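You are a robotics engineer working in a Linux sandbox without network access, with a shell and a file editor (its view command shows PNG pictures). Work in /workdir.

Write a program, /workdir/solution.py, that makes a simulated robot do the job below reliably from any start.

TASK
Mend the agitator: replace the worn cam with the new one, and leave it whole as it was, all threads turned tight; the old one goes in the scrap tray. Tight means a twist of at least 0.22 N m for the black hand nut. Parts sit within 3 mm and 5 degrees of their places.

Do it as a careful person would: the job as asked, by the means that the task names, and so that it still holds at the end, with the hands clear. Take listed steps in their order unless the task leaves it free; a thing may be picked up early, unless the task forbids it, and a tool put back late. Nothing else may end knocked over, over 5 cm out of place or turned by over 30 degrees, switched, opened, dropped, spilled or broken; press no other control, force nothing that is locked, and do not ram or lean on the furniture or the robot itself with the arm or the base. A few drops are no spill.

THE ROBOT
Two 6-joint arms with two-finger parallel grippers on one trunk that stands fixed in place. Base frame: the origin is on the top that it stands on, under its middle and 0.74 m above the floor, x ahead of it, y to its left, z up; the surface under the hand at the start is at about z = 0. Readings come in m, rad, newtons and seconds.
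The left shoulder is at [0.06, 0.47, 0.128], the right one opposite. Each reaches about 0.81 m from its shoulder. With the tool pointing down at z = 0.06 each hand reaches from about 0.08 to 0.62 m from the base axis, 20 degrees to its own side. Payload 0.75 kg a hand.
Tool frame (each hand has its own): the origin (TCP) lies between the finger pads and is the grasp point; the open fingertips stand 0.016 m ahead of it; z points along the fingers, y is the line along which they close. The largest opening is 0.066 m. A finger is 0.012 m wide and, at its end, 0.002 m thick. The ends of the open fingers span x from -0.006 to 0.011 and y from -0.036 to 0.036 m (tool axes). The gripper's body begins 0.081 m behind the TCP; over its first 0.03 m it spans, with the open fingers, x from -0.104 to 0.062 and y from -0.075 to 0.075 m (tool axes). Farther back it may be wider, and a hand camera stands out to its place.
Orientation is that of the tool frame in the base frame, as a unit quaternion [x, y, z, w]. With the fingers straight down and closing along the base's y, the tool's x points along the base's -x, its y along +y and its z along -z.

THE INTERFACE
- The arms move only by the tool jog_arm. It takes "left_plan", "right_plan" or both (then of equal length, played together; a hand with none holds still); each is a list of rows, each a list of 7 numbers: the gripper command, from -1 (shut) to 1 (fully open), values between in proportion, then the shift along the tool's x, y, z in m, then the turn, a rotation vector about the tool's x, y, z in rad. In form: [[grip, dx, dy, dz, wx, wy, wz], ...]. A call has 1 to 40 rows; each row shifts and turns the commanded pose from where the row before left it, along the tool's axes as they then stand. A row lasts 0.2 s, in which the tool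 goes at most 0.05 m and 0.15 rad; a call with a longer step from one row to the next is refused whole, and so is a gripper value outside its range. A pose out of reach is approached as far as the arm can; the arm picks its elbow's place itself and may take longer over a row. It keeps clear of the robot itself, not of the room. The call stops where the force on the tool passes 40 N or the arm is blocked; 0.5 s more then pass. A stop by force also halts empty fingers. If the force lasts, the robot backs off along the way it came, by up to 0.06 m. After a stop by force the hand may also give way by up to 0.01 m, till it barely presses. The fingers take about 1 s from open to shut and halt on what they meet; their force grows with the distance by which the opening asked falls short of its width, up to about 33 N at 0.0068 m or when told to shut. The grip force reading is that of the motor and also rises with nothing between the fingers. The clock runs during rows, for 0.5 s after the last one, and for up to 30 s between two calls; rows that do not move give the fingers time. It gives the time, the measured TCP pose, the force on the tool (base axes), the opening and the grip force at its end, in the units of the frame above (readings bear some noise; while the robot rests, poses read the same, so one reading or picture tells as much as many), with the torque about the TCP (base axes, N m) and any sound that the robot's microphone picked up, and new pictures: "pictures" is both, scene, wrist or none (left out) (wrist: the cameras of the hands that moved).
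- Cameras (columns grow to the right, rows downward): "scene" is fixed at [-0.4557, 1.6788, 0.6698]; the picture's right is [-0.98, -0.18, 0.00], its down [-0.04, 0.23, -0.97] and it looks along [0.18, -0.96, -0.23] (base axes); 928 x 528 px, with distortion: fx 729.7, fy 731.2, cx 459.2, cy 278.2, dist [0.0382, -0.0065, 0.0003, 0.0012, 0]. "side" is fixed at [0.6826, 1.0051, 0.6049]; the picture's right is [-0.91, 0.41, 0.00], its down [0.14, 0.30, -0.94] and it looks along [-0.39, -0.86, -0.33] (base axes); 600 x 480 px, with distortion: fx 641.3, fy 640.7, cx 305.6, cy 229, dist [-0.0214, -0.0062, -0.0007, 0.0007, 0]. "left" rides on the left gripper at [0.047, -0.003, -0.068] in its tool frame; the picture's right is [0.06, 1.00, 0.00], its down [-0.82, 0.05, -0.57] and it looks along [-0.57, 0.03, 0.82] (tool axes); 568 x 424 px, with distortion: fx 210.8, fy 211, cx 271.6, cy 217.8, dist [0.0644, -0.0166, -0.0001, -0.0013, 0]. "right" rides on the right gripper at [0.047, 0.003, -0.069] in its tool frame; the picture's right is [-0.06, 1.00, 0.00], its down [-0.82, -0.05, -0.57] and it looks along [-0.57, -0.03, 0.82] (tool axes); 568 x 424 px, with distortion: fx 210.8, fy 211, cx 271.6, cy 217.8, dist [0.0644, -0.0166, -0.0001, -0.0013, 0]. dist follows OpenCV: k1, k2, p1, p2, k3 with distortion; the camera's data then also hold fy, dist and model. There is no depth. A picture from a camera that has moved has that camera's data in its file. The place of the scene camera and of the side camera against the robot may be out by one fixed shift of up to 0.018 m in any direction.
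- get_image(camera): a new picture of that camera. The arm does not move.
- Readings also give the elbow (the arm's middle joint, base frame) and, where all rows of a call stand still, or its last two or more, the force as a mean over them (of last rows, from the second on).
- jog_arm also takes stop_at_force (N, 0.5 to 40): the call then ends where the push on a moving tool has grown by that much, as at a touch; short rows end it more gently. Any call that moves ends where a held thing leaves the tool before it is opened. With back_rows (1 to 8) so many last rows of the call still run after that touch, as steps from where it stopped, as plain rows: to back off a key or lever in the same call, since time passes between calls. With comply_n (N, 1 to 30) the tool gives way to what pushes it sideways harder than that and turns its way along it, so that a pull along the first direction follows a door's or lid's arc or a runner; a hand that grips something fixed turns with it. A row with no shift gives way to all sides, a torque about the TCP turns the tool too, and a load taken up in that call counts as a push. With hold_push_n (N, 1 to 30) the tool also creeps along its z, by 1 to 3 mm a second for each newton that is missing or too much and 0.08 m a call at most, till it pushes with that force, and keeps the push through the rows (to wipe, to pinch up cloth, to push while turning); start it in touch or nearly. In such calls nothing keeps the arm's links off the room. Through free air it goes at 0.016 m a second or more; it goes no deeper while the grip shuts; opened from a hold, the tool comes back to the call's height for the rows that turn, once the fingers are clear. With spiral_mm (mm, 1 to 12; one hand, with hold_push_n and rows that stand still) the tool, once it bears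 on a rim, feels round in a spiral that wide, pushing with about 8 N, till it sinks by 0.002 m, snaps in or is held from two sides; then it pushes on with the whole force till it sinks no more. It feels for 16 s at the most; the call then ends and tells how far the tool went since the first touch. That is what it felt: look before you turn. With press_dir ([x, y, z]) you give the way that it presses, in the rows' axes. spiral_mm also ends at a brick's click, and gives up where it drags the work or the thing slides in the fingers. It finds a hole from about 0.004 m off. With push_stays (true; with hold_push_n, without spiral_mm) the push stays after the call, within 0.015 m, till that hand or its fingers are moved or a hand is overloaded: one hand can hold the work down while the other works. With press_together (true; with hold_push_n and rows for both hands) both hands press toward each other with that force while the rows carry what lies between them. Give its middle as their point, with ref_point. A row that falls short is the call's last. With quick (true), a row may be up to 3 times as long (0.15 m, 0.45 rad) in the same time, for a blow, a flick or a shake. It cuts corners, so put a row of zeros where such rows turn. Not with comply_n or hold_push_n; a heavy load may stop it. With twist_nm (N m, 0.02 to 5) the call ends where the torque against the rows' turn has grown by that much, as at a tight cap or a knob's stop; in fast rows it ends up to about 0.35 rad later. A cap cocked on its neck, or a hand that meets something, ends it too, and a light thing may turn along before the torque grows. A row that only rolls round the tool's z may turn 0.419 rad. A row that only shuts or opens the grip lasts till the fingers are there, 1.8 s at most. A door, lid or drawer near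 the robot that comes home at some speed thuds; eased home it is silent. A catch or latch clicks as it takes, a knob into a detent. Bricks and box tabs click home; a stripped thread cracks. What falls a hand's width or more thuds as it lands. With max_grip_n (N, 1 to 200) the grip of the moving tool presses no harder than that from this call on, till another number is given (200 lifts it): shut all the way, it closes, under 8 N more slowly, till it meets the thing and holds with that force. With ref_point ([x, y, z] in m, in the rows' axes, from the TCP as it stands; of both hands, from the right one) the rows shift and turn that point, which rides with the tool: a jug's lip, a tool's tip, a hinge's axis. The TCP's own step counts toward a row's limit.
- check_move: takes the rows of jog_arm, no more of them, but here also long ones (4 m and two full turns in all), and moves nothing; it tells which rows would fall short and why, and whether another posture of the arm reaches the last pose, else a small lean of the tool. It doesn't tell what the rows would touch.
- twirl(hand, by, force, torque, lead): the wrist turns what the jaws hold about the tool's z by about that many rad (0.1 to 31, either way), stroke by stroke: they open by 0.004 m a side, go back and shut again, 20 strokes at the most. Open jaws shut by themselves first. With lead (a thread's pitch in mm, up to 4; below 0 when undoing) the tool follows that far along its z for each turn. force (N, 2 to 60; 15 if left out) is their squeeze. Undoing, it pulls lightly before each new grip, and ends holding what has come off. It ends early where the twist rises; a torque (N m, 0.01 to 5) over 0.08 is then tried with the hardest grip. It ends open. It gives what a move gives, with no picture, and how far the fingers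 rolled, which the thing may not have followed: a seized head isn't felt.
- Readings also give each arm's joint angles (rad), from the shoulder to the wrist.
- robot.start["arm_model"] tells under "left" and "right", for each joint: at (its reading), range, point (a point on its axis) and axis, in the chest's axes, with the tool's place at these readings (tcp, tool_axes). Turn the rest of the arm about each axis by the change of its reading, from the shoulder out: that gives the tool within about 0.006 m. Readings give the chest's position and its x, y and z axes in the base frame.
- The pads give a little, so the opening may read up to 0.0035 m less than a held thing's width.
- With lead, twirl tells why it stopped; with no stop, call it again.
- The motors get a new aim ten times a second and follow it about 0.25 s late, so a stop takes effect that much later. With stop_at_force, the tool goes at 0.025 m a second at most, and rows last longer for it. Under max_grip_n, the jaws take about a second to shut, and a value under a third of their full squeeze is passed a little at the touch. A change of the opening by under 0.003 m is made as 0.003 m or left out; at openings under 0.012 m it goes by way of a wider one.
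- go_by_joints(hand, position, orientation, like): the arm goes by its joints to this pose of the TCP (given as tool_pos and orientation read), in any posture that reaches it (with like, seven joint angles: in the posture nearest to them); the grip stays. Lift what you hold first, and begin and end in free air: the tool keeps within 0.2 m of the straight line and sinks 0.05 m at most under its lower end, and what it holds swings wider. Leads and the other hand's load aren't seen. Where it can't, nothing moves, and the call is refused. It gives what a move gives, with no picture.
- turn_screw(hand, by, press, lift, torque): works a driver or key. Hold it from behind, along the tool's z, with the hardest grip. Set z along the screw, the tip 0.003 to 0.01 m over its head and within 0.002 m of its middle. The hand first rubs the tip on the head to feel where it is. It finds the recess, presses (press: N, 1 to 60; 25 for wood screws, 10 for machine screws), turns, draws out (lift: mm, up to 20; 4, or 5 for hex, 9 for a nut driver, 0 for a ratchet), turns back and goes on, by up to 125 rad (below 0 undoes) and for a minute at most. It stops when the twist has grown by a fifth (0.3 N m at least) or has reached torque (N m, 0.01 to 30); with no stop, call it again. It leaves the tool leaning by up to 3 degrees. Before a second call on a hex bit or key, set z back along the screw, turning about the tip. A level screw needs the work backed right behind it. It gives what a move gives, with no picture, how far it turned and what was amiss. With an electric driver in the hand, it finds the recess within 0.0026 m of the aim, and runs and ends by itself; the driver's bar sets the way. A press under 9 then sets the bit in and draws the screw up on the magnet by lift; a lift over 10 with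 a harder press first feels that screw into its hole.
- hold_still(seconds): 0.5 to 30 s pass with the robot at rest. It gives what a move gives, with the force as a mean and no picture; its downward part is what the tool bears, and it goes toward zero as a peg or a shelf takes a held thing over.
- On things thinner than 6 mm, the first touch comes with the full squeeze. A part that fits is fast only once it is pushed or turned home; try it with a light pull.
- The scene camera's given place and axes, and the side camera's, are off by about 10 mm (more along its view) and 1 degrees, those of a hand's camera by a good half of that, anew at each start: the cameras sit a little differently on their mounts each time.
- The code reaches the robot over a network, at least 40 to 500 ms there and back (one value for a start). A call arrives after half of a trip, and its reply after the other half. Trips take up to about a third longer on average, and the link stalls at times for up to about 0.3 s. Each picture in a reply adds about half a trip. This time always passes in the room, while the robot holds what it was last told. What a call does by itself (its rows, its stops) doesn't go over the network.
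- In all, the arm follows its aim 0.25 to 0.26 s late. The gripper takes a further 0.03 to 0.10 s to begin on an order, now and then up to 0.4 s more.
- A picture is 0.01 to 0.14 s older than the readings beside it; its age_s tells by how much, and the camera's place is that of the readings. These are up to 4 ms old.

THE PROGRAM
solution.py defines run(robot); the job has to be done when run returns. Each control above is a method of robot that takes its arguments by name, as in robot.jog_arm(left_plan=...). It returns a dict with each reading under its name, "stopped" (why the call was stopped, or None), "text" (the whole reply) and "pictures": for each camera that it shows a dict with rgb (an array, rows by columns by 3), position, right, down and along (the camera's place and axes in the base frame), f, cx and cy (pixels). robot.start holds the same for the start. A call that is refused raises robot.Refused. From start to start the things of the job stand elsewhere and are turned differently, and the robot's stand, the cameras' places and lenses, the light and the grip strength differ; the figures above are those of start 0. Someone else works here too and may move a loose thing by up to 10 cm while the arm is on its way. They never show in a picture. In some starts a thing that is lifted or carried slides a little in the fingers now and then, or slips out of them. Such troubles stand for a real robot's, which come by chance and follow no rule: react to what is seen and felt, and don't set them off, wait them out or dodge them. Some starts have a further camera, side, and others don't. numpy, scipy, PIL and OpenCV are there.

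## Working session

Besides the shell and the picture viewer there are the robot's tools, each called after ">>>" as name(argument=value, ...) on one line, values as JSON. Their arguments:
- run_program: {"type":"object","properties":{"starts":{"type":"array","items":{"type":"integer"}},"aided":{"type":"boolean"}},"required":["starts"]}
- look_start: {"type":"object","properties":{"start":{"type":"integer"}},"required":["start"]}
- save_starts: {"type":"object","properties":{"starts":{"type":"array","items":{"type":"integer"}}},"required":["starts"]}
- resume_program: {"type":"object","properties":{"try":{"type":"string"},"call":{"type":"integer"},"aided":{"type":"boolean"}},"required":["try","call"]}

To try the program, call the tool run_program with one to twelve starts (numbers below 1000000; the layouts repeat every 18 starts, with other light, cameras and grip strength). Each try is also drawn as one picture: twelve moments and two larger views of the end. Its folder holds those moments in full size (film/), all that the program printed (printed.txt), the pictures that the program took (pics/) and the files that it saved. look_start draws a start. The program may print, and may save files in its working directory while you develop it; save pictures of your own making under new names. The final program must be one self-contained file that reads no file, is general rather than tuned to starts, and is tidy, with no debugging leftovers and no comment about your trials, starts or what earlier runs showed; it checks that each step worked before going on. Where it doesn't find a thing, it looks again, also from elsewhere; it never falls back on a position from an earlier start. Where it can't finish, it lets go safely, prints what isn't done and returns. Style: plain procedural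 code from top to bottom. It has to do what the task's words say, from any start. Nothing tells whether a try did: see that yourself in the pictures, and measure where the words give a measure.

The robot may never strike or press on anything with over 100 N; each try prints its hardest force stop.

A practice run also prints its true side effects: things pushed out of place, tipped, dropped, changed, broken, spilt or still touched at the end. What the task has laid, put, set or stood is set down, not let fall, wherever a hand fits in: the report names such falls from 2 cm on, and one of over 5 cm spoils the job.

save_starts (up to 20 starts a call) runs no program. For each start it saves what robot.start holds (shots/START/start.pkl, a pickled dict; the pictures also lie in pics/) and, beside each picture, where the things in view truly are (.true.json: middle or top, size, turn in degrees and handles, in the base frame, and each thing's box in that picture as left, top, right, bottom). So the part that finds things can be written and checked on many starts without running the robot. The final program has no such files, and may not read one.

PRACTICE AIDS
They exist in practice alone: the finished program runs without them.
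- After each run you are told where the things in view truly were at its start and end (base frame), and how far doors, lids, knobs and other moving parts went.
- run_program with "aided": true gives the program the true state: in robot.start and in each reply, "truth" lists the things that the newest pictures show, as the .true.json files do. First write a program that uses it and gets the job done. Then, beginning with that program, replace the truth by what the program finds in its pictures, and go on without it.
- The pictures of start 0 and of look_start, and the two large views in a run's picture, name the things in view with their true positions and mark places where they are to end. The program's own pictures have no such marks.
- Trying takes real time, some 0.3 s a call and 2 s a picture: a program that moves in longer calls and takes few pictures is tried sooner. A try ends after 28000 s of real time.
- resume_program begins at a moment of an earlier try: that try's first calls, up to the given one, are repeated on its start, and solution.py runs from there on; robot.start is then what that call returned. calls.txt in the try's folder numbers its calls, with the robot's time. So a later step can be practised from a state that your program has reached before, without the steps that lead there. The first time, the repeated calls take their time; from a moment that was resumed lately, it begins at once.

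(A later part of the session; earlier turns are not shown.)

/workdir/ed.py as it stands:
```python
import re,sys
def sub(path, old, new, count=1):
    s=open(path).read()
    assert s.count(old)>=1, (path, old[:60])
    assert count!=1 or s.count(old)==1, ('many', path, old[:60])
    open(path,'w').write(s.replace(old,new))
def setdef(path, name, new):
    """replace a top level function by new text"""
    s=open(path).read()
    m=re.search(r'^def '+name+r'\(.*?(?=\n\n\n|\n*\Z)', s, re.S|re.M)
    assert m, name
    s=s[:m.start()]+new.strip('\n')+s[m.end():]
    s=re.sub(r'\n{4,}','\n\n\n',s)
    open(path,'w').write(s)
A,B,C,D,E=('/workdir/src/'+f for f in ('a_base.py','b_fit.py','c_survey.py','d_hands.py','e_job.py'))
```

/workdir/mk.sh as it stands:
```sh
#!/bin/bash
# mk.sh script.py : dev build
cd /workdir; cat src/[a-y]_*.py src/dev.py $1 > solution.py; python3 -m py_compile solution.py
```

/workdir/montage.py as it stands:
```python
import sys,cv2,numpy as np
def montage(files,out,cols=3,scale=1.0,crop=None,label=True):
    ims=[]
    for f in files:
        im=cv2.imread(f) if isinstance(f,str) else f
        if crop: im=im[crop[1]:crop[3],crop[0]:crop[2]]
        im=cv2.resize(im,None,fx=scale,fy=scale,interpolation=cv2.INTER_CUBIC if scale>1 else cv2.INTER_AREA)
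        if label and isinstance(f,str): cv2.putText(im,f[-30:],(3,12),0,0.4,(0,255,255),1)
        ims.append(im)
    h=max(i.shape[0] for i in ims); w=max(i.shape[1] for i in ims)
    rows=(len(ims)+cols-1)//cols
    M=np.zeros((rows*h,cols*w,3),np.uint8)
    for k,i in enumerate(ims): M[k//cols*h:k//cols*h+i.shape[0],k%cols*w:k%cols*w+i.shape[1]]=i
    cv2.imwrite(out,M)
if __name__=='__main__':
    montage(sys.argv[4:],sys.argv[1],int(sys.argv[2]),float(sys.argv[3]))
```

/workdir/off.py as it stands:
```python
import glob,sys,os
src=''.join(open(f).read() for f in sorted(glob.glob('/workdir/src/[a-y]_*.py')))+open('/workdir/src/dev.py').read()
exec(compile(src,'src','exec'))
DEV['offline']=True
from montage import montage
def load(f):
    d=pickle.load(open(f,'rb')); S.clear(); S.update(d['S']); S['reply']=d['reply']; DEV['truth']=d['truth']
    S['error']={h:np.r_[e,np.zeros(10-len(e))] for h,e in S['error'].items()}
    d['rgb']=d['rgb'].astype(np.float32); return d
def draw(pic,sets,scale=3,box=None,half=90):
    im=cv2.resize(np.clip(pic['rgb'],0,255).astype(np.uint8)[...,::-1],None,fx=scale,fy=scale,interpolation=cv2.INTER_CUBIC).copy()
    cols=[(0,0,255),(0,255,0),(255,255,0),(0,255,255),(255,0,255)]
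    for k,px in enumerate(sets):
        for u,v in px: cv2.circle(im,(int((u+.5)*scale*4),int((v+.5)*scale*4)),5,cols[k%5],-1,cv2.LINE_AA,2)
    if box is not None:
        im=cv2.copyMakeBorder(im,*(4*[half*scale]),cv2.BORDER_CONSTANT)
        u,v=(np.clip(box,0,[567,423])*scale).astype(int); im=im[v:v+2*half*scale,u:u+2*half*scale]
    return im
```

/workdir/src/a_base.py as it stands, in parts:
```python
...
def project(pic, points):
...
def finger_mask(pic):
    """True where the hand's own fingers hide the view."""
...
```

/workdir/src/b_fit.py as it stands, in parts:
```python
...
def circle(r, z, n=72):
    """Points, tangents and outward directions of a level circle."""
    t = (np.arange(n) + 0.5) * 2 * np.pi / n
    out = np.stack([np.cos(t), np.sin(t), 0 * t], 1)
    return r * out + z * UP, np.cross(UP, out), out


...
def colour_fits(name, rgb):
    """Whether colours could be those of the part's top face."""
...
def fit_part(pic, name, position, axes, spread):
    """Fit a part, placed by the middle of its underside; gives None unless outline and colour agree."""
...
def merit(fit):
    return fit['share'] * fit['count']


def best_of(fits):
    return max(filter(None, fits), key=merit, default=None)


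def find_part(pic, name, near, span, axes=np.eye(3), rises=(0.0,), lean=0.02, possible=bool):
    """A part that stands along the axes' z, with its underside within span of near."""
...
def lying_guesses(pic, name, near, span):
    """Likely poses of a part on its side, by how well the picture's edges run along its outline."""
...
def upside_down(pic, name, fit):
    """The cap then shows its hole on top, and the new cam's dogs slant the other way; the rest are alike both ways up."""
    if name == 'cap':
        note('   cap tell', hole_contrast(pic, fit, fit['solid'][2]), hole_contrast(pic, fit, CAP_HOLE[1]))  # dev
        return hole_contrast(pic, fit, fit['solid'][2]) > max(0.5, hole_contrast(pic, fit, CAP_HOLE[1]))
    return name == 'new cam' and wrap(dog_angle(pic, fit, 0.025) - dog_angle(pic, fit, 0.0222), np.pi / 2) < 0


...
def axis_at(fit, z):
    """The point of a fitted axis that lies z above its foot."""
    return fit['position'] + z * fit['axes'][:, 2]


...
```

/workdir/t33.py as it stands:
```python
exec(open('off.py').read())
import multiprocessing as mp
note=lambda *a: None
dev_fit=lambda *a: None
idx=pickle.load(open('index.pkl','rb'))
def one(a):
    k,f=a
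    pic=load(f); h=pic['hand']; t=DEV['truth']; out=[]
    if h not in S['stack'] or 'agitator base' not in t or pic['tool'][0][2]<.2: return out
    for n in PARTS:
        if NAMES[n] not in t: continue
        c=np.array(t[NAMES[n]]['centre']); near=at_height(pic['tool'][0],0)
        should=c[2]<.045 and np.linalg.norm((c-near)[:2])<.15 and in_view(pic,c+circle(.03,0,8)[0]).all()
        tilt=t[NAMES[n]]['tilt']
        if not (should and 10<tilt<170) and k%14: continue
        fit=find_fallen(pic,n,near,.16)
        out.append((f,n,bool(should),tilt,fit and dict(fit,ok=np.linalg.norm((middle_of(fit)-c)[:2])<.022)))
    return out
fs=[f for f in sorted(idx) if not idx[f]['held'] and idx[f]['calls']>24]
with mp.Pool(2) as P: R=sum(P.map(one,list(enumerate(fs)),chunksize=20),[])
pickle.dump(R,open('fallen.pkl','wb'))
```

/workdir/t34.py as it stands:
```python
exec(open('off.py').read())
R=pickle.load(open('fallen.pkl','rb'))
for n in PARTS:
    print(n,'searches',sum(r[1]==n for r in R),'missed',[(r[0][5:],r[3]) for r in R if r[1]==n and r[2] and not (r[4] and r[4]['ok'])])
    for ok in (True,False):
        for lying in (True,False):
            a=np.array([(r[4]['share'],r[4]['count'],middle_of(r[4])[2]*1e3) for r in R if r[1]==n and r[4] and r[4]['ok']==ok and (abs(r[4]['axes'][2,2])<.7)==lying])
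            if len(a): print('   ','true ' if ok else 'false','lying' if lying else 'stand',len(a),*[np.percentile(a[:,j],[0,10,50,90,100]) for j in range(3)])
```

```bash
cd /workdir && cat > t36.py <<'EOF'
exec(open('off.py').read())
R=pickle.load(open('fallen.pkl','rb'))
def feats(pic,n,fit):
    r,_,top,_=fit['solid']
    body=np.zeros(pic['rgb'].shape[:2],np.uint8)
    X=np.vstack([circle(r,z,24)[0] for z in (0,top)])@fit['axes'].T+fit['position']
    cv2.fillConvexPoly(body,cv2.convexHull(project(pic,X).round().astype(np.int32)),1)
    away=cv2.distanceTransform(1-body,cv2.DIST_L2,3)
    free=~finger_mask(pic)
    ins,out=pic['rgb'][free&(away==0)],cv2.blur(pic['rgb'],(3,3))[free&(away>2)&(away<5)]
    cf=colour_fits(n,out); b=out.mean(1)/np.median(ins.mean(1))
    return [cf.mean(),(cf&(b<1.1)).mean(),(cf&(b<1.3)).mean(),merit(fit)]
F={}
for r in R:
    if r[4]: F.setdefault((r[1],bool(r[4]['ok'])),[]).append(feats(load(r[0]),r[1],r[4]))
for k in sorted(F):
    a=np.array(F[k]); print(k,len(a),'strong',(a[:,3]>65).sum(),[[int(((a[:,j]<th)|(a[:,3]>65)).sum()) for th in (.1,.15,.2,.3)] for j in range(3)])
EOF
python3 t36.py
```

```text
('cap', False) 4 strong 0 [[0, 0, 0, 1], [0, 0, 0, 1], [0, 0, 0, 1]]
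('cap', True) 94 strong 80 [[93, 94, 94, 94], [93, 94, 94, 94], [93, 94, 94, 94]]
('new cam', False) 5 strong 2 [[2, 2, 2, 4], [2, 2, 4, 5], [2, 2, 3, 5]]
('new cam', True) 19 strong 9 [[19, 19, 19, 19], [19, 19, 19, 19], [19, 19, 19, 19]]
('nut', False) 82 strong 0 [[9, 11, 14, 22], [17, 24, 31, 43], [13, 19, 27, 34]]
('nut', True) 61 strong 46 [[58, 60, 60, 61], [60, 60, 60, 61], [60, 60, 60, 61]]
('ring', False) 114 strong 0 [[15, 17, 18, 19], [21, 25, 31, 46], [16, 17, 20, 23]]
('ring', True) 25 strong 23 [[25, 25, 25, 25], [25, 25, 25, 25], [25, 25, 25, 25]]
('worn cam', False) 122 strong 0 [[10, 10, 15, 24], [15, 18, 21, 30], [11, 11, 17, 26]]
('worn cam', True) 24 strong 13 [[13, 13, 13, 13], [15, 16, 16, 19], [13, 14, 14, 14]]
```

```bash
cd /workdir && python3 - <<'EOF'
exec(open('/workdir/ed.py').read())
setdef(B,'find_fallen','''
def stands_out(pic, name, fit):
    """Whether the part's colour ends at the fitted outline, as it does not on wood grain or on a larger thing."""
    r, _, top, _ = fit['solid']
    rims = np.vstack([circle(r, z, 24)[0] for z in (0.0, top)]) @ fit['axes'].T + fit['position']
    outside = np.ones(pic['rgb'].shape[:2], np.uint8)
    cv2.fillConvexPoly(outside, cv2.convexHull(project(pic, rims).round().astype(np.int32)), 0)
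    away = cv2.distanceTransform(outside, cv2.DIST_L2, 3)
    around = cv2.blur(pic['rgb'], (3, 3))[(away > 2) & (away < 5) & ~finger_mask(pic)]
    alike = colour_fits(name, around) & (around.mean(1) < 1.1 * np.median(pic['rgb'][away == 0].mean(1)))
    return alike.sum() < 0.15 * len(alike)


def find_fallen(pic, name, near, span):
    """A part that stands either way up, leans or lies on its side."""
    def possible(fit):
        return fit and (merit(fit) > 65 or stands_out(pic, name, fit))

    lying = [fit_part(pic, name, position, axes, (0.004, 0.01, 0.01, 0.2, 0.1, 1e-5))
             for position, axes in lying_guesses(pic, name, near, span)]
    standing = (find_part(pic, name, near, span, possible=possible)
                or find_part(pic, name, near, span, lean=0.15, possible=possible))
    fit = best_of([*filter(possible, lying), standing])
    if fit and fit['axes'][2, 2] > 0.7 and upside_down(pic, name, fit):
        fit.update(position=axis_at(fit, fit['solid'][2]), axes=fit['axes'] * [1, -1, -1])
    return fit
''')
EOF
export OMP_NUM_THREADS=1 OPENBLAS_NUM_THREADS=1; time python3 t33.py; python3 t34.py | cut -c1-420
```

```text
worn cam searches 171 missed [('024_start41/p033.pkl', 70), ('024_start41/p048.pkl', 70), ('024_start41/p054.pkl', 70), ('024_start41/p055.pkl', 70), ('024_start41/p057.pkl', 70), ('024_start41/p058.pkl', 70), ('024_start47/p051.pkl', 90), ('024_start47/p052.pkl', 90), ('024_start47/p053.pkl', 90), ('024_start47/p055.pkl', 90), ('024_start47/p056.pkl', 90), ('024_start47/p057.pkl', 90), ('024_start47/p058.pkl', 90), 
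    true  lying 5 [0.62 0.63 0.67 0.86 0.88] [ 45.   51.4  87.  111.4 123. ] [19.5  19.55 19.77 21.32 22.23]
    true  stand 13 [0.73 0.75 0.83 0.89 0.91] [ 86.   96.4 112.  123.4 126. ] [ 7.11  8.1  12.26 13.94 14.33]
    false lying 21 [0.46 0.49 0.67 0.77 0.82] [30. 35. 48. 60. 65.] [18.79 18.98 20.62 22.05 22.31]
    false stand 3 [0.46 0.46 0.46 0.52 0.53] [63.  63.2 64.  71.2 73. ] [ 7.36  7.73  9.23 11.21 11.71]
new cam searches 158 missed []
    true  lying 10 [0.48 0.48 0.64 0.76 0.89] [45.  48.6 60.5 69.7 76. ] [18.42 18.99 19.58 20.84 22.17]
    true  stand 9 [0.79 0.8  0.82 0.84 0.84] [108.  108.  113.  115.2 116. ] [ 7.11  7.17 10.03 11.81 11.98]
    false stand 2 [0.82 0.82 0.82 0.82 0.82] [ 96.   97.6 104.  110.4 112. ] [6.61 6.72 7.17 7.62 7.73]
ring searches 154 missed []
    true  lying 4 [0.5  0.58 0.79 0.94 1.  ] [ 35.   40.7  60.   95.4 108. ] [22.18 22.34 22.9  23.25 23.33]
    true  stand 21 [0.79 0.8  0.86 0.91 1.  ] [ 88. 106. 113. 117. 128.] [-0.33  0.97  2.4   3.33  5.74]
    false lying 30 [0.46 0.51 0.6  0.73 0.98] [32.  35.9 43.5 52.4 79. ] [22.22 22.97 23.79 24.97 25.67]
    false stand 20 [0.46 0.47 0.54 0.66 0.7 ] [57.  62.6 71.5 87.5 92. ] [-4.73 -1.58  5.38 14.96 19.73]
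nut searches 174 missed [('024_start42/p029.pkl', 90), ('024_start47/p033.pkl', 17), ('024_start47/p037.pkl', 17), ('024_start47/p051.pkl', 17)]
    true  lying 14 [0.62 0.74 0.84 0.89 0.9 ] [ 61.   62.5 100.5 113.  114. ] [14.07 14.36 15.32 15.93 16.26]
    true  stand 46 [0.45 0.66 0.9  0.93 0.94] [ 57.   81.  113.  116.5 119. ] [ 5.01  6.66  9.59 12.   14.65]
    false lying 34 [0.46 0.46 0.51 0.7  0.77] [33.  35.3 58.  68.  89. ] [13.8  15.65 17.05 18.29 19.05]
    false stand 12 [0.45 0.46 0.47 0.52 0.57] [46.  53.1 58.5 64.9 70. ] [ 7.71  8.48  9.42 10.51 13.13]
cap searches 185 missed []
    true  lying 48 [0.54 0.62 0.92 0.99 1.  ] [43.  52.  79.  86.3 88. ] [23.67 24.13 26.7  29.74 31.66]
    true  stand 47 [0.68 0.87 0.95 0.99 1.  ] [ 73.  88. 102. 107. 108.] [17.25 17.63 18.59 20.4  22.58]
real	4m53.141s
user	9m28.079s
sys	0m7.893s
```

```bash
cd /workdir && python3 - <<'EOF'
exec(open('/workdir/ed.py').read())
sub(B,"    return alike.sum() < 0.15 * len(alike)","    return alike.sum() < (0.35 if name == 'worn cam' else 0.15) * len(alike)")
EOF
./mk.sh none.py; python3 -m pyflakes solution.py 2>&1 | head; rm -rf runs/027_start*/p*.pkl runs/027_start*/p*.fit
```

```text
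python3.13: No module named pyflakes
```

>>> run_program(starts=[109,112,113,114,115,116,117,120,121,123,124,131], aided=true)

```text
start 109: the program ran to its end; ended at 781 s after 576 calls; force stops 0; side effects: none; picture: runs/029_start109/film.png
truly, at the start (base frame, m): agitator base middle [0.243, 0.013, 0.096], turned -105.0 degrees; agitator auger middle [0.243, 0.013, 0.09], turned -105.0 degrees; new cam middle [0.295, 0.285, 0.016], turned -90.0 degrees; thrust ring middle [0.243, 0.013, 0.153], turned -105.0 degrees; black hand nut middle [0.243, 0.013, 0.169], turned -105.0 degrees; blue softener cap middle [0.243, 0.013, 0.201], turned -105.0 degrees; worn cam middle [0.243, 0.013, 0.136], turned -105.0 degrees; scrap tray top [0.286, -0.235, 0.005], turned -90.0 degrees; scrap tray middle [0.286, -0.235, 0.015], turned -90.0 degrees; spares tray middle [0.315, 0.24, 0.007], turned -90.0 degrees; agitator leaflet middle [0.541, -0.028, 0.133], turned -91.0 degrees
truly, at the end (base frame, m): agitator base middle [0.247, 0.018, 0.096], turned -105.0 degrees; agitator auger middle [0.247, 0.019, 0.09], turned -103.0 degrees; new cam middle [0.247, 0.019, 0.136], turned -105.0 degrees; thrust ring middle [0.247, 0.018, 0.153], turned -114.0 degrees; black hand nut middle [0.247, 0.018, 0.169], turned -130.0 degrees; blue softener cap middle [0.247, 0.018, 0.201], turned -105.0 degrees; worn cam middle [0.286, -0.235, 0.016], turned -121.0 degrees; scrap tray top [0.286, -0.235, 0.005], turned -90.0 degrees; scrap tray middle [0.286, -0.235, 0.015], turned -90.0 degrees; spares tray middle [0.315, 0.24, 0.007], turned -90.0 degrees
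The agitator is mended, and the worn cam lies in the scrap tray.

start 112: the program ran to its end; ended at 742 s after 588 calls; force stops 0; side effects: none; picture: runs/029_start112/film.png
truly, at the start (base frame, m): agitator base middle [0.185, -0.09, 0.096], turned -91.0 degrees; agitator auger middle [0.185, -0.09, 0.09], turned -91.0 degrees; new cam middle [0.245, 0.235, 0.016], turned -90.0 degrees; thrust ring middle [0.185, -0.09, 0.153], turned -91.0 degrees; black hand nut middle [0.185, -0.09, 0.169], turned -91.0 degrees; blue softener cap middle [0.185, -0.09, 0.201], turned -91.0 degrees; worn cam middle [0.185, -0.09, 0.136], turned -91.0 degrees; scrap tray top [0.243, -0.326, 0.005], turned -91.0 degrees; scrap tray middle [0.243, -0.326, 0.015], turned -91.0 degrees; agitator leaflet middle [0.477, -0.068, 0.133], turned -87.0 degrees; spares tray middle [0.265, 0.19, 0.007], turned -90.0 degrees
truly, at the end (base frame, m): agitator base middle [0.189, -0.097, 0.096], turned -89.0 degrees; agitator auger middle [0.189, -0.097, 0.09], turned -87.0 degrees; new cam middle [0.189, -0.097, 0.136], turned -89.0 degrees; thrust ring middle [0.189, -0.097, 0.153], turned -91.0 degrees; black hand nut middle [0.189, -0.097, 0.169], turned -135.0 degrees; blue softener cap middle [0.189, -0.097, 0.201], turned -91.0 degrees; worn cam middle [0.245, -0.324, 0.016], turned -124.0 degrees; scrap tray top [0.243, -0.326, 0.005], turned -91.0 degrees; scrap tray middle [0.243, -0.326, 0.015], turned -91.0 degrees; spares tray middle [0.265, 0.19, 0.007], turned -90.0 degrees; agitator leaflet middle [0.477, -0.068, 0.133], turned -87.0 degrees
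The agitator is mended, and the worn cam lies in the scrap tray.

start 113: the program ran to its end; ended at 400 s after 283 calls; force stops 0; side effects: none; picture: runs/029_start113/film.png
truly, at the start (base frame, m): agitator base middle [0.18, -0.115, 0.096], turned -80.0 degrees; agitator auger middle [0.18, -0.115, 0.09], turned -80.0 degrees; new cam middle [0.245, 0.235, 0.016], turned -90.0 degrees; thrust ring middle [0.18, -0.115, 0.153], turned -80.0 degrees; black hand nut middle [0.18, -0.115, 0.169], turned -80.0 degrees; blue softener cap middle [0.18, -0.115, 0.201], turned -80.0 degrees; worn cam middle [0.18, -0.115, 0.136], turned -80.0 degrees; scrap tray top [0.263, -0.328, 0.005], turned -93.0 degrees; scrap tray middle [0.263, -0.328, 0.015], turned -93.0 degrees; spares tray middle [0.265, 0.19, 0.007], turned -90.0 degrees
truly, at the end (base frame, m): agitator base middle [0.18, -0.118, 0.096], turned -80.0 degrees; agitator auger middle [0.18, -0.118, 0.09], turned -80.0 degrees; new cam middle [0.245, 0.235, 0.016], turned -90.0 degrees; thrust ring middle [0.18, -0.118, 0.153], turned -81.0 degrees; black hand nut middle [0.073, -0.338, 0.011], turned 144.0 degrees; blue softener cap middle [0.047, -0.204, 0.02], turned -57.0 degrees; worn cam middle [0.18, -0.118, 0.136], turned -81.0 degrees; scrap tray top [0.263, -0.328, 0.005], turned -93.0 degrees; scrap tray middle [0.263, -0.328, 0.015], turned -93.0 degrees; spares tray middle [0.265, 0.19, 0.007], turned -90.0 degrees
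Stopped because the fingers met something on their way down. Not done: put aside the nut, put aside the ring, scrap the worn cam, mount the new cam, align the new cam, mount the ring, mount the nut, mount the cap, the last look at the agitator.

start 114: the program ran to its end; ended at 918 s after 559 calls; force stops 0; side effects: none; picture: runs/029_start114/film.png
truly, at the start (base frame, m): agitator base middle [0.252, 0.007, 0.096], turned -109.0 degrees; agitator auger middle [0.252, 0.007, 0.09], turned -109.0 degrees; new cam middle [0.245, 0.285, 0.016], turned -90.0 degrees; thrust ring middle [0.252, 0.007, 0.153], turned -109.0 degrees; black hand nut middle [0.252, 0.007, 0.169], turned -109.0 degrees; blue softener cap middle [0.252, 0.007, 0.201], turned -109.0 degrees; worn cam middle [0.252, 0.007, 0.136], turned -109.0 degrees; scrap tray top [0.241, -0.277, 0.005], turned -75.0 degrees; spares tray middle [0.265, 0.24, 0.007], turned -90.0 degrees; agitator leaflet middle [0.494, -0.036, 0.133], turned -90.0 degrees; scrap tray middle [0.241, -0.277, 0.015], turned -75.0 degrees
truly, at the end (base frame, m): agitator base middle [0.253, 0.012, 0.096], turned -108.0 degrees; agitator auger middle [0.253, 0.011, 0.09], turned -110.0 degrees; new cam middle [0.253, 0.011, 0.136], turned -107.0 degrees; thrust ring middle [0.253, 0.011, 0.153], turned -106.0 degrees; black hand nut middle [0.253, 0.012, 0.169], turned -132.0 degrees; blue softener cap middle [0.253, 0.012, 0.201], turned -106.0 degrees; worn cam middle [0.24, -0.276, 0.016], turned -125.0 degrees; scrap tray top [0.241, -0.277, 0.005], turned -75.0 degrees; scrap tray middle [0.241, -0.277, 0.015], turned -75.0 degrees; spares tray middle [0.265, 0.24, 0.007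], turned -90.0 degrees
The agitator is mended, and the worn cam lies in the scrap tray.

start 115: the program ran to its end; ended at 1125 s after 715 calls; force stops 0; side effects: none; picture: runs/029_start115/film.png
truly, at the start (base frame, m): agitator base middle [0.173, 0.008, 0.096], turned -80.0 degrees; agitator auger middle [0.173, 0.008, 0.09], turned -80.0 degrees; new cam middle [0.195, 0.285, 0.016], turned -90.0 degrees; thrust ring middle [0.173, 0.008, 0.153], turned -80.0 degrees; black hand nut middle [0.173, 0.008, 0.169], turned -80.0 degrees; blue softener cap middle [0.173, 0.008, 0.201], turned -80.0 degrees; worn cam middle [0.173, 0.008, 0.136], turned -80.0 degrees; scrap tray top [0.199, -0.243, 0.005], turned -108.0 degrees; agitator leaflet middle [0.439, -0.041, 0.133], turned -88.0 degrees; spares tray middle [0.215, 0.24, 0.007], turned -90.0 degrees; scrap tray middle [0.199, -0.243, 0.015], turned -108.0 degrees
truly, at the end (base frame, m): agitator base middle [0.174, 0.016, 0.096], turned -79.0 degrees; agitator auger middle [0.174, 0.017, 0.09], turned -76.0 degrees; new cam middle [0.174, 0.016, 0.136], turned -169.0 degrees; thrust ring middle [0.174, 0.016, 0.153], turned -74.0 degrees; black hand nut middle [-0.025, 0.178, 0.011], turned -149.0 degrees; blue softener cap middle [0.067, 0.167, 0.02], turned -91.0 degrees; worn cam middle [0.201, -0.241, 0.016], turned -95.0 degrees; scrap tray top [0.199, -0.243, 0.005], turned -108.0 degrees; scrap tray middle [0.199, -0.243, 0.015], turned -108.0 degrees; spares tray middle [0.215, 0.24, 0.007], turned -90.0 degrees; agitator leaflet middle [0.439, -0.041, 0.133], turned -88.0 degrees
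Stopped because the ring stands too high. Not done: mount the ring, mount the nut, mount the cap, the last look at the agitator.

start 116: the program ran to its end; ended at 736 s after 576 calls; force stops 0; side effects: none; picture: runs/029_start116/film.png
truly, at the start (base frame, m): agitator base middle [0.196, -0.047, 0.096], turned -101.0 degrees; agitator auger middle [0.196, -0.047, 0.09], turned -101.0 degrees; new cam middle [0.245, 0.235, 0.016], turned -90.0 degrees; thrust ring middle [0.196, -0.047, 0.153], turned -101.0 degrees; black hand nut middle [0.196, -0.047, 0.169], turned -101.0 degrees; blue softener cap middle [0.196, -0.047, 0.201], turned -101.0 degrees; worn cam middle [0.196, -0.047, 0.136], turned -101.0 degrees; scrap tray top [0.26, -0.335, 0.005], turned -83.0 degrees; agitator leaflet middle [0.489, -0.09, 0.133], turned -92.0 degrees; scrap tray middle [0.26, -0.335, 0.015], turned -83.0 degrees; spares tray middle [0.265, 0.19, 0.007], turned -90.0 degrees
truly, at the end (base frame, m): agitator base middle [0.196, -0.051, 0.096], turned -101.0 degrees; agitator auger middle [0.196, -0.052, 0.09], turned -102.0 degrees; new cam middle [0.196, -0.051, 0.136], turned -102.0 degrees; thrust ring middle [0.196, -0.051, 0.153], turned -105.0 degrees; black hand nut middle [0.196, -0.051, 0.169], turned -163.0 degrees; blue softener cap middle [0.196, -0.051, 0.201], turned -105.0 degrees; worn cam middle [0.262, -0.333, 0.016], turned -134.0 degrees; scrap tray top [0.26, -0.335, 0.005], turned -83.0 degrees; scrap tray middle [0.26, -0.335, 0.015], turned -83.0 degrees; spares tray middle [0.265, 0.19, 0.007], turned -90.0 degrees; agitator leaflet middle [0.489, -0.09, 0.133], turned -92.0 degrees
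The agitator is mended, and the worn cam lies in the scrap tray.

start 117: the program ran to its end; ended at 857 s after 578 calls; force stops 0; side effects: none; picture: runs/029_start117/film.png
truly, at the start (base frame, m): agitator base middle [0.2, -0.002, 0.096], turned -108.0 degrees; agitator auger middle [0.2, -0.002, 0.09], turned -108.0 degrees; new cam middle [0.295, 0.285, 0.016], turned -90.0 degrees; thrust ring middle [0.2, -0.002, 0.153], turned -108.0 degrees; black hand nut middle [0.2, -0.002, 0.169], turned -108.0 degrees; blue softener cap middle [0.2, -0.002, 0.201], turned -108.0 degrees; worn cam middle [0.2, -0.002, 0.136], turned -108.0 degrees; scrap tray top [0.279, -0.26, 0.005], turned -75.0 degrees; spares tray middle [0.315, 0.24, 0.007], turned -90.0 degrees; scrap tray middle [0.279, -0.26, 0.015], turned -75.0 degrees; agitator leaflet middle [0.537, -0.052, 0.133], turned -88.0 degrees
truly, at the end (base frame, m): agitator base middle [0.206, -0.008, 0.096], turned -107.0 degrees; agitator auger middle [0.206, -0.009, 0.09], turned -107.0 degrees; new cam middle [0.206, -0.009, 0.136], turned -108.0 degrees; thrust ring middle [0.206, -0.008, 0.153], turned -106.0 degrees; black hand nut middle [0.206, -0.008, 0.169], turned -136.0 degrees; blue softener cap middle [0.206, -0.008, 0.201], turned -108.0 degrees; worn cam middle [0.277, -0.259, 0.016], turned -135.0 degrees; scrap tray top [0.279, -0.26, 0.005], turned -75.0 degrees; scrap tray middle [0.279, -0.26, 0.015], turned -75.0 degrees; spares tray middle [0.315, 0.24, 0.007], turned -90.0 degrees
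The agitator is mended, and the worn cam lies in the scrap tray.

start 120: the program ran to its end; ended at 970 s after 576 calls; force stops 0; side effects: none; picture: runs/029_start120/film.png
truly, at the start (base frame, m): agitator base middle [0.189, -0.028, 0.096], turned -109.0 degrees; agitator auger middle [0.189, -0.028, 0.09], turned -109.0 degrees; new cam middle [0.195, 0.285, 0.016], turned -90.0 degrees; thrust ring middle [0.189, -0.028, 0.153], turned -109.0 degrees; black hand nut middle [0.189, -0.028, 0.169], turned -109.0 degrees; blue softener cap middle [0.189, -0.028, 0.201], turned -109.0 degrees; worn cam middle [0.189, -0.028, 0.136], turned -109.0 degrees; scrap tray top [0.204, -0.257, 0.005], turned -109.0 degrees; agitator leaflet middle [0.421, -0.015, 0.133], turned -92.0 degrees; scrap tray middle [0.204, -0.257, 0.015], turned -109.0 degrees; spares tray middle [0.215, 0.24, 0.007], turned -90.0 degrees
truly, at the end (base frame, m): agitator base middle [0.193, -0.035, 0.096], turned -107.0 degrees; agitator auger middle [0.193, -0.035, 0.09], turned -104.0 degrees; new cam middle [0.192, -0.036, 0.136], turned -106.0 degrees; thrust ring middle [0.192, -0.035, 0.153], turned -107.0 degrees; black hand nut middle [0.193, -0.035, 0.169], turned -160.0 degrees; blue softener cap middle [0.193, -0.035, 0.201], turned -107.0 degrees; worn cam middle [0.202, -0.257, 0.016], turned -124.0 degrees; scrap tray top [0.204, -0.257, 0.005], turned -109.0 degrees; scrap tray middle [0.204, -0.257, 0.015], turned -109.0 degrees; spares tray middle [0.215, 0.24, 0.007], turned -90.0 degrees; agitator leaflet middle [0.421, -0.015, 0.133], turned -92.0 degrees
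The agitator is mended, and the worn cam lies in the scrap tray.

start 121: the program ran to its end; ended at 978 s after 629 calls; force stops 0; side effects: none; picture: runs/029_start121/film.png
truly, at the start (base frame, m): agitator base middle [0.26, 0.025, 0.096], turned -89.0 degrees; agitator auger middle [0.26, 0.025, 0.09], turned -89.0 degrees; new cam middle [0.245, 0.335, 0.016], turned -90.0 degrees; thrust ring middle [0.26, 0.025, 0.153], turned -89.0 degrees; black hand nut middle [0.26, 0.025, 0.169], turned -89.0 degrees; blue softener cap middle [0.26, 0.025, 0.201], turned -89.0 degrees; worn cam middle [0.26, 0.025, 0.136], turned -89.0 degrees; scrap tray top [0.245, -0.17, 0.005], turned -110.0 degrees; spares tray middle [0.265, 0.29, 0.007], turned -90.0 degrees; agitator leaflet middle [0.485, 0.007, 0.133], turned -88.0 degrees; scrap tray middle [0.245, -0.17, 0.015], turned -110.0 degrees
truly, at the end (base frame, m): agitator base middle [0.265, 0.037, 0.096], turned -87.0 degrees; agitator auger middle [0.265, 0.038, 0.09], turned -85.0 degrees; new cam middle [0.266, 0.037, 0.136], turned -83.0 degrees; thrust ring middle [0.266, 0.037, 0.153], turned -87.0 degrees; black hand nut middle [0.265, 0.037, 0.169], turned -126.0 degrees; blue softener cap middle [0.265, 0.037, 0.201], turned -109.0 degrees; worn cam middle [0.244, -0.165, 0.016], turned -97.0 degrees; scrap tray top [0.245, -0.17, 0.005], turned -110.0 degrees; spares tray middle [0.265, 0.29, 0.007], turned -90.0 degrees; scrap tray middle [0.245, -0.17, 0.015], turned -110.0 degrees
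The agitator is mended, and the worn cam lies in the scrap tray.

start 123: the program ran to its end; ended at 961 s after 648 calls; force stops 0; side effects: none; picture: runs/029_start123/film.png
truly, at the start (base frame, m): agitator base middle [0.23, -0.024, 0.096], turned -139.0 degrees; agitator auger middle [0.23, -0.024, 0.09], turned -139.0 degrees; new cam middle [0.295, 0.285, 0.016], turned -90.0 degrees; thrust ring middle [0.23, -0.024, 0.153], turned -139.0 degrees; black hand nut middle [0.23, -0.024, 0.169], turned -139.0 degrees; blue softener cap middle [0.23, -0.024, 0.201], turned -139.0 degrees; worn cam middle [0.23, -0.024, 0.136], turned -139.0 degrees; scrap tray top [0.292, -0.264, 0.005], turned -67.0 degrees; scrap tray middle [0.292, -0.264, 0.015], turned -67.0 degrees; agitator leaflet middle [0.527, -0.047, 0.133], turned -93.0 degrees; spares tray middle [0.315, 0.24, 0.007], turned -90.0 degrees
truly, at the end (base frame, m): agitator base middle [0.237, -0.036, 0.096], turned -139.0 degrees; agitator auger middle [0.237, -0.036, 0.09], turned -137.0 degrees; new cam middle [0.237, -0.036, 0.136], turned -131.0 degrees; thrust ring middle [0.237, -0.036, 0.153], turned -142.0 degrees; black hand nut middle [0.237, -0.036, 0.169], turned -175.0 degrees; blue softener cap middle [0.237, -0.036, 0.201], turned -142.0 degrees; worn cam middle [0.292, -0.263, 0.016], turned -172.0 degrees; scrap tray top [0.292, -0.264, 0.005], turned -67.0 degrees; scrap tray middle [0.292, -0.264, 0.015], turned -67.0 degrees; spares tray middle [0.315, 0.24, 0.007], turned -90.0 degrees
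The agitator is mended, and the worn cam lies in the scrap tray.

start 124: the program ran to its end; ended at 884 s after 599 calls; force stops 0; side effects: none; picture: runs/029_start124/film.png
truly, at the start (base frame, m): agitator base middle [0.207, 0.004, 0.096], turned -108.0 degrees; agitator auger middle [0.207, 0.004, 0.09], turned -108.0 degrees; new cam middle [0.195, 0.285, 0.016], turned -90.0 degrees; thrust ring middle [0.207, 0.004, 0.153], turned -108.0 degrees; black hand nut middle [0.207, 0.004, 0.169], turned -108.0 degrees; blue softener cap middle [0.207, 0.004, 0.201], turned -108.0 degrees; worn cam middle [0.207, 0.004, 0.136], turned -108.0 degrees; scrap tray top [0.191, -0.283, 0.005], turned -77.0 degrees; agitator leaflet middle [0.442, -0.02, 0.133], turned -90.0 degrees; spares tray middle [0.215, 0.24, 0.007], turned -90.0 degrees; scrap tray middle [0.191, -0.283, 0.015], turned -77.0 degrees
truly, at the end (base frame, m): agitator base middle [0.209, 0.011, 0.096], turned -109.0 degrees; agitator auger middle [0.209, 0.011, 0.09], turned -109.0 degrees; new cam middle [0.209, 0.01, 0.136], turned -115.0 degrees; thrust ring middle [0.209, 0.011, 0.153], turned -109.0 degrees; black hand nut middle [0.209, 0.011, 0.169], turned -155.0 degrees; blue softener cap middle [0.209, 0.011, 0.201], turned -109.0 degrees; worn cam middle [0.191, -0.282, 0.016], turned -114.0 degrees; scrap tray top [0.191, -0.283, 0.005], turned -77.0 degrees; scrap tray middle [0.191, -0.283, 0.015], turned -77.0 degrees; spares tray middle [0.215, 0.24, 0.007], turned -90.0 degrees
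The agitator is mended, and the worn cam lies in the scrap tray.

start 131: the program ran to its end; ended at 778 s after 568 calls; force stops 0; side effects: none; picture: runs/029_start131/film.png
truly, at the start (base frame, m): agitator base middle [0.18, -0.115, 0.096], turned -80.0 degrees; agitator auger middle [0.18, -0.115, 0.09], turned -80.0 degrees; new cam middle [0.245, 0.235, 0.016], turned -90.0 degrees; thrust ring middle [0.18, -0.115, 0.153], turned -80.0 degrees; black hand nut middle [0.18, -0.115, 0.169], turned -80.0 degrees; blue softener cap middle [0.18, -0.115, 0.201], turned -80.0 degrees; worn cam middle [0.18, -0.115, 0.136], turned -80.0 degrees; scrap tray top [0.263, -0.328, 0.005], turned -93.0 degrees; scrap tray middle [0.263, -0.328, 0.015], turned -93.0 degrees; agitator leaflet middle [0.479, -0.036, 0.133], turned -95.0 degrees; spares tray middle [0.265, 0.19, 0.007], turned -90.0 degrees
truly, at the end (base frame, m): agitator base middle [0.18, -0.116, 0.096], turned -79.0 degrees; agitator auger middle [0.18, -0.116, 0.09], turned -82.0 degrees; new cam middle [0.18, -0.116, 0.136], turned -172.0 degrees; thrust ring middle [0.18, -0.116, 0.153], turned -76.0 degrees; black hand nut middle [0.18, -0.116, 0.169], turned -161.0 degrees; blue softener cap middle [0.18, -0.116, 0.201], turned -76.0 degrees; worn cam middle [0.262, -0.327, 0.016], turned -114.0 degrees; scrap tray top [0.263, -0.328, 0.005], turned -93.0 degrees; scrap tray middle [0.263, -0.328, 0.015], turned -93.0 degrees; spares tray middle [0.265, 0.19, 0.007], turned -90.0 degrees
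The agitator is mended, and the worn cam lies in the scrap tray.
```

```bash
cd /workdir; grep -H -E "TROUBLE|WARNING|recovered|GAVE" runs/029_start*/dbg.txt | cut -c10-200; awk '/===== put_aside right nut/{f=1} f' runs/029_start113/dbg.txt | grep -v -E "settle|head pan|shut|pull" | cut -c1-200 | tail -n +22 | head -70
```

```text
start113/dbg.txt:[127 208s] TROUBLE put_aside right nut the nut slipped out of the fingers
start113/dbg.txt:[177 275s] TROUBLE put_aside right nut something is in the way of the nut
start113/dbg.txt:[192 291s] TROUBLE put_aside right nut the nut slipped out of the fingers
start113/dbg.txt:[217 327s] TROUBLE put_aside right nut the fingers met something on their way down
start113/dbg.txt:[257 372s] TROUBLE put_aside right nut the fingers met something on their way down
start113/dbg.txt:[257 372s] GAVE UP Traceback (most recent call last):
start115/dbg.txt:[404 670s] TROUBLE mount left ring the ring stands too high
start115/dbg.txt:[413 683s] recovered ['new cam', 'ring'] ring:[174, 15, 153] y-76 t0 | base:[174, 15, 96] y-79 t0
start115/dbg.txt:[481 785s] TROUBLE mount left ring the ring stands too high
start115/dbg.txt:[490 800s] recovered ['new cam', 'ring'] ring:[175, 15, 153] y-76 t0 | base:[175, 16, 96] y-79 t0
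start115/dbg.txt:[556 894s] TROUBLE mount left ring the ring stands too high
start115/dbg.txt:[565 908s] recovered ['new cam', 'ring'] ring:[174, 16, 153] y-76 t0 | base:[174, 16, 96] y-79 t0
start115/dbg.txt:[631 1000s] TROUBLE mount left ring the ring stands too high
start115/dbg.txt:[640 1014s] recovered ['new cam', 'ring'] ring:[174, 17, 153] y-76 t0 | base:[174, 16, 96] y-79 t0
start115/dbg.txt:[705 1105s] TROUBLE mount left ring the ring stands too high
start115/dbg.txt:[705 1105s] GAVE UP Traceback (most recent call last):
start121/dbg.txt:[509 791s] TROUBLE mount left cap there is no room for the hand at the cap
start121/dbg.txt:[552 857s] recovered ['new cam', 'ring', 'nut'] cap:[118, 169, 20] y-123 t0 | base:[263, 33, 96] y-88 t0
[131 213s]      creep 102.0 [-0.45 -0.3 ] lag 0.0 [-0.51  0.11] Fz -2.400
[132 214s]      creep 114.4 [-0.37 -0.56] lag 0.0 [-0.35  0.1 ] Fz -1.400
[133 215s]      creep 127.1 [-0.1  -0.76] lag 0.0 [-0.51  0.15] Fz -2.800
[134 216s]      creep 139.2 [ 0.05 -0.77] lag 0.0 [-0.54 -0.16] Fz -1.900
[135 217s]      creep 151.2 [-0.19 -0.89] lag 0.0 [-0.7  -0.12] Fz -2.900
[136 218s]      creep 162.4 [ 0.3  -0.05] lag 0.0 [-0.72 -0.27] Fz -2.800
[137 219s]      creep 174.1 [-0.8  -0.47] lag 0.0 [-0.9 -0.4] Fz -2.800
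[138 220s]      creep 186.4 [ 0.35 -0.49] lag 0.0 [-0.9  -0.39] Fz -2.400
[139 221s]      creep 198.0 [-0.13 -0.59] lag 0.0 [-0.84 -0.49] Fz -1.700
[140 222s]      creep 209.7 [-0.42  0.11] lag 0.0 [-1.02 -0.62] Fz -2.300
[141 223s]      creep 223.2 [0.43 0.11] lag 0.0 [-1.18 -0.6 ] Fz -2.700
[142 224s]      creep 235.3 [-0.42 -0.49] lag 0.0 [-1.17 -0.6 ] Fz -2.600
[143 225s]      creep 239.6 [-0.97 -0.74] lag 0.0 [-1.17 -0.6 ] Fz -2.600
[149 233s] eased left [ 183.1  -118.6   103.42] z [ 11.52 -56.07] yaw -78.397 F [-0.4, 0.2, 7.2] Tz -0.010 w 46.800 29.500 
[150 234s] opened left [ 182.7  -118.07   95.67] z [ 11.61 -55.98] yaw -78.301 F [0.4, -0.2, 1.1] Tz 0.000 w 65.800 0.100 base:[180, -118, 96] y-80 t0 | scrap:[263, -328, 15] y-93 t0
[154 243s] see nut (array([ 113.11, -291.65,   15.36]), array([-0.33, -0.94,  0.  ]), np.float64(1.0), 74, array([52.33, 53.37, 51.41], dtype=float32)) nut:[114, -293, 16] y161 t90
[156 245s] see nut (array([ 113.62, -291.39,   14.26]), array([-0.3 , -0.95,  0.  ]), np.float64(0.92), 116, array([52.26, 51.77, 50.07], dtype=float32)) nut:[114, -293, 16] y161 t90
[158 248s] spots [[  40. -293.    0.]
 [ -29. -254.    0.]]
[158 248s] take fallen [ -0.99 -25.  ] (np.float64(0.7898111614822354), (np.float64(0.3039712363378594), np.float64(0.9526800741285986), np.float64(-0.001470998831094539)))
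[162 254s] see nut (array([ 114.08, -291.66,   14.96]), array([-0.33, -0.95,  0.01]), np.float64(0.93), 69, array([48.  , 48.48, 47.71], dtype=float32)) nut:[114, -293, 16] y161 t90
[163 256s]      creep 59.9 [-0.22 -0.35] lag 0.0 [24.   -0.21] Fz 2.900
[164 257s]      creep 52.9 [0.2  0.49] lag 0.0 [24.07 -0.16] Fz 1.200
[165 258s]      creep 45.9 [0.02 0.31] lag 0.0 [24.07 -0.19] Fz 2.300
[166 259s]      creep 39.2 [-0.07  0.5 ] lag 0.0 [24.07 -0.21] Fz 1.500
[167 260s]      creep 31.7 [0.08 1.36] lag 0.0 [24.06 -0.23] Fz 2.700
[168 261s]      creep 24.9 [0.21 1.61] lag 0.0 [23.98 -0.32] Fz 1.100
[169 262s]      creep 19.8 [0.44 0.23] lag 0.0 [24.12  0.24] Fz 2.100
[170 263s]      creep 16.9 [ 0.64 -0.13] lag 0.0 [24.11  0.23] Fz 1.800
[172 268s] leave nut [-45.  50.] [0.16 0.21 0.97]
[173 271s]    >> jog_arm {} ["right hand out of reach, approached as far as the arm can: row 13 (row 13: the arm would meet the robot's body; short by 0.023 m and 0.0 rad)"]
[174 272s]    >> jog_arm {} ["right hand out of reach, approached as far as the arm can: row 1 (row 1: the arm would meet the robot's body; short by 0.009 m and 0.0 rad)"]
[175 273s]    >> jog_arm {'stop_at_force': 4} ["right hand out of reach, approached as far as the arm can: row 1 (row 1: the arm would meet the robot's body; short by 0.005 m and 0.0 rad)"]
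[175 273s] set down 73.276
[176 274s]    >> jog_arm {'stop_at_force': 4} ["right hand out of reach, approached as far as the arm can: row 1 (row 1: the arm would meet the robot's body; short by 0.005 m and 0.0 rad)"]
[176 274s] set down 73.276
[177 275s]    >> jog_arm {'stop_at_force': 4} ["right hand out of reach, approached as far as the arm can: row 1 (row 1: the arm would meet the robot's body; short by 0.005 m and 0.0 rad)"]
[177 275s] set down 73.276
[177 275s] TROUBLE put_aside right nut something is in the way of the nut
[178 276s]      creep 97.4 [0.66 3.07] lag 0.0 [-44.15  -0.44] Fz -3.700
[179 277s]      creep 108.7 [0.63 2.19] lag 0.0 [-44.11  -0.17] Fz -3.400
[180 278s]      creep 119.6 [0.6  2.25] lag 0.0 [-43.99   0.11] Fz -3.000
[181 279s]      creep 130.9 [0.21 2.09] lag 0.0 [-43.66   0.51] Fz -2.800
[182 280s]      creep 143.2 [-0.18  0.55] lag 0.0 [-43.58   0.84] Fz -2.700
[183 281s]      creep 154.8 [-0.42  0.56] lag 0.0 [-43.51   0.84] Fz -2.500
[184 282s]      creep 166.1 [-1.11  1.22] lag 0.0 [-43.54   0.68] Fz -3.600
[185 283s]      creep 180.2 [-0.84 -0.46] lag 0.0 [-43.66   0.93] Fz -2.600
[186 284s]      creep 192.2 [-0.84 -0.13] lag 0.0 [-43.79   1.1 ] Fz -2.800
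[187 285s]      creep 204.8 [-0.97  1.63] lag 0.0 [-43.76   1.05] Fz -3.400
[188 286s]      creep 217.5 [-1.04  0.33] lag 0.0 [-43.87   0.89] Fz -3.800
[189 287s]      creep 229.7 [-1.22  0.48] lag 0.0 [-44.12   1.25] Fz -4.200
[190 288s]      creep 238.5 [-1.36 -0.2 ] lag 0.0 [-44.06   1.31] Fz -2.900
[192 291s]    >> jog_arm {} ['heard: thud', 'stopped in row 1 (right hand): the held thing left the tool; the commanded pose is now the measured one']
[192 291s] TROUBLE put_aside right nut the nut slipped out of the fingers
[194 294s]      creep 242.0 [-1.19 -0.21] lag 2.8 [  9.31 -42.58] Fz -2.900
[195 295s]      creep 247.9 [ 0.06 -0.1 ] lag 0.0 [  9.16 -42.53] Fz -2.700
[203 308s] see nut (array([  71.9 , -338.66,   13.37]), array([-0.01, -0.01,  1.  ]), np.float64(0.88), 104, array([67.73, 69.24, 68.33], dtype=float32)) nut:[73, -338, 11] y144 t0
[205 310s] see nut (array([  72.07, -338.02,   11.94]), array([-0.  , -0.01,  1.  ]), np.float64(0.83), 100, array([74.97, 76.43, 75.51], dtype=float32)) nut:[73, -338, 11] y144 t0
[207 313s] spots [[ 115. -263.    0.]
 [  13. -287.    0.]]
[207 313s] take fallen [ 0. -0.] (np.float64(0.0), (np.float64(-0.0012179983573459194), np.float64(-0.011676056800758339), np.float64(0.9999310907145486)))
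[212 321s] see nut (array([  73.22, -337.97,   10.41]), array([-0., -0.,  1.]), np.float64(0.7), 85, array([63.07, 64.05, 62.68], dtype=float32)) nut:[73, -338, 11] y144 t0
[213 322s]      creep 61.5 [-0.18 -0.16] lag 0.0 [-0.3  -0.06] Fz 2.000
[214 324s]      creep 53.7 [-0.1   0.64] lag 0.0 [-0.3  -0.08] Fz 3.000
[215 324s]      creep 46.8 [-1.02  0.8 ] lag 0.0 [-0.31 -0.1 ] Fz 1.300
[216 326s]      creep 39.1 [0.51 0.69] lag 0.0 [-0.47 -0.13] Fz 1.800
[217 327s]    >> jog_arm {} ["right hand out of reach, approached as far as the arm can: row 1 (row 1: the arm would meet the robot's body; short by 0.006 m and 0.0 rad)"]
[217 327s]      creep 38.8 [0.5  0.38] lag 6.7 [-0.55 -0.04] Fz 1.500
[217 327s] TROUBLE put_aside right nut the fingers met something on their way down
[219 329s]      creep 46.1 [-4.55 -0.18] lag 0.0 [0.35 0.05] Fz -3.000
```

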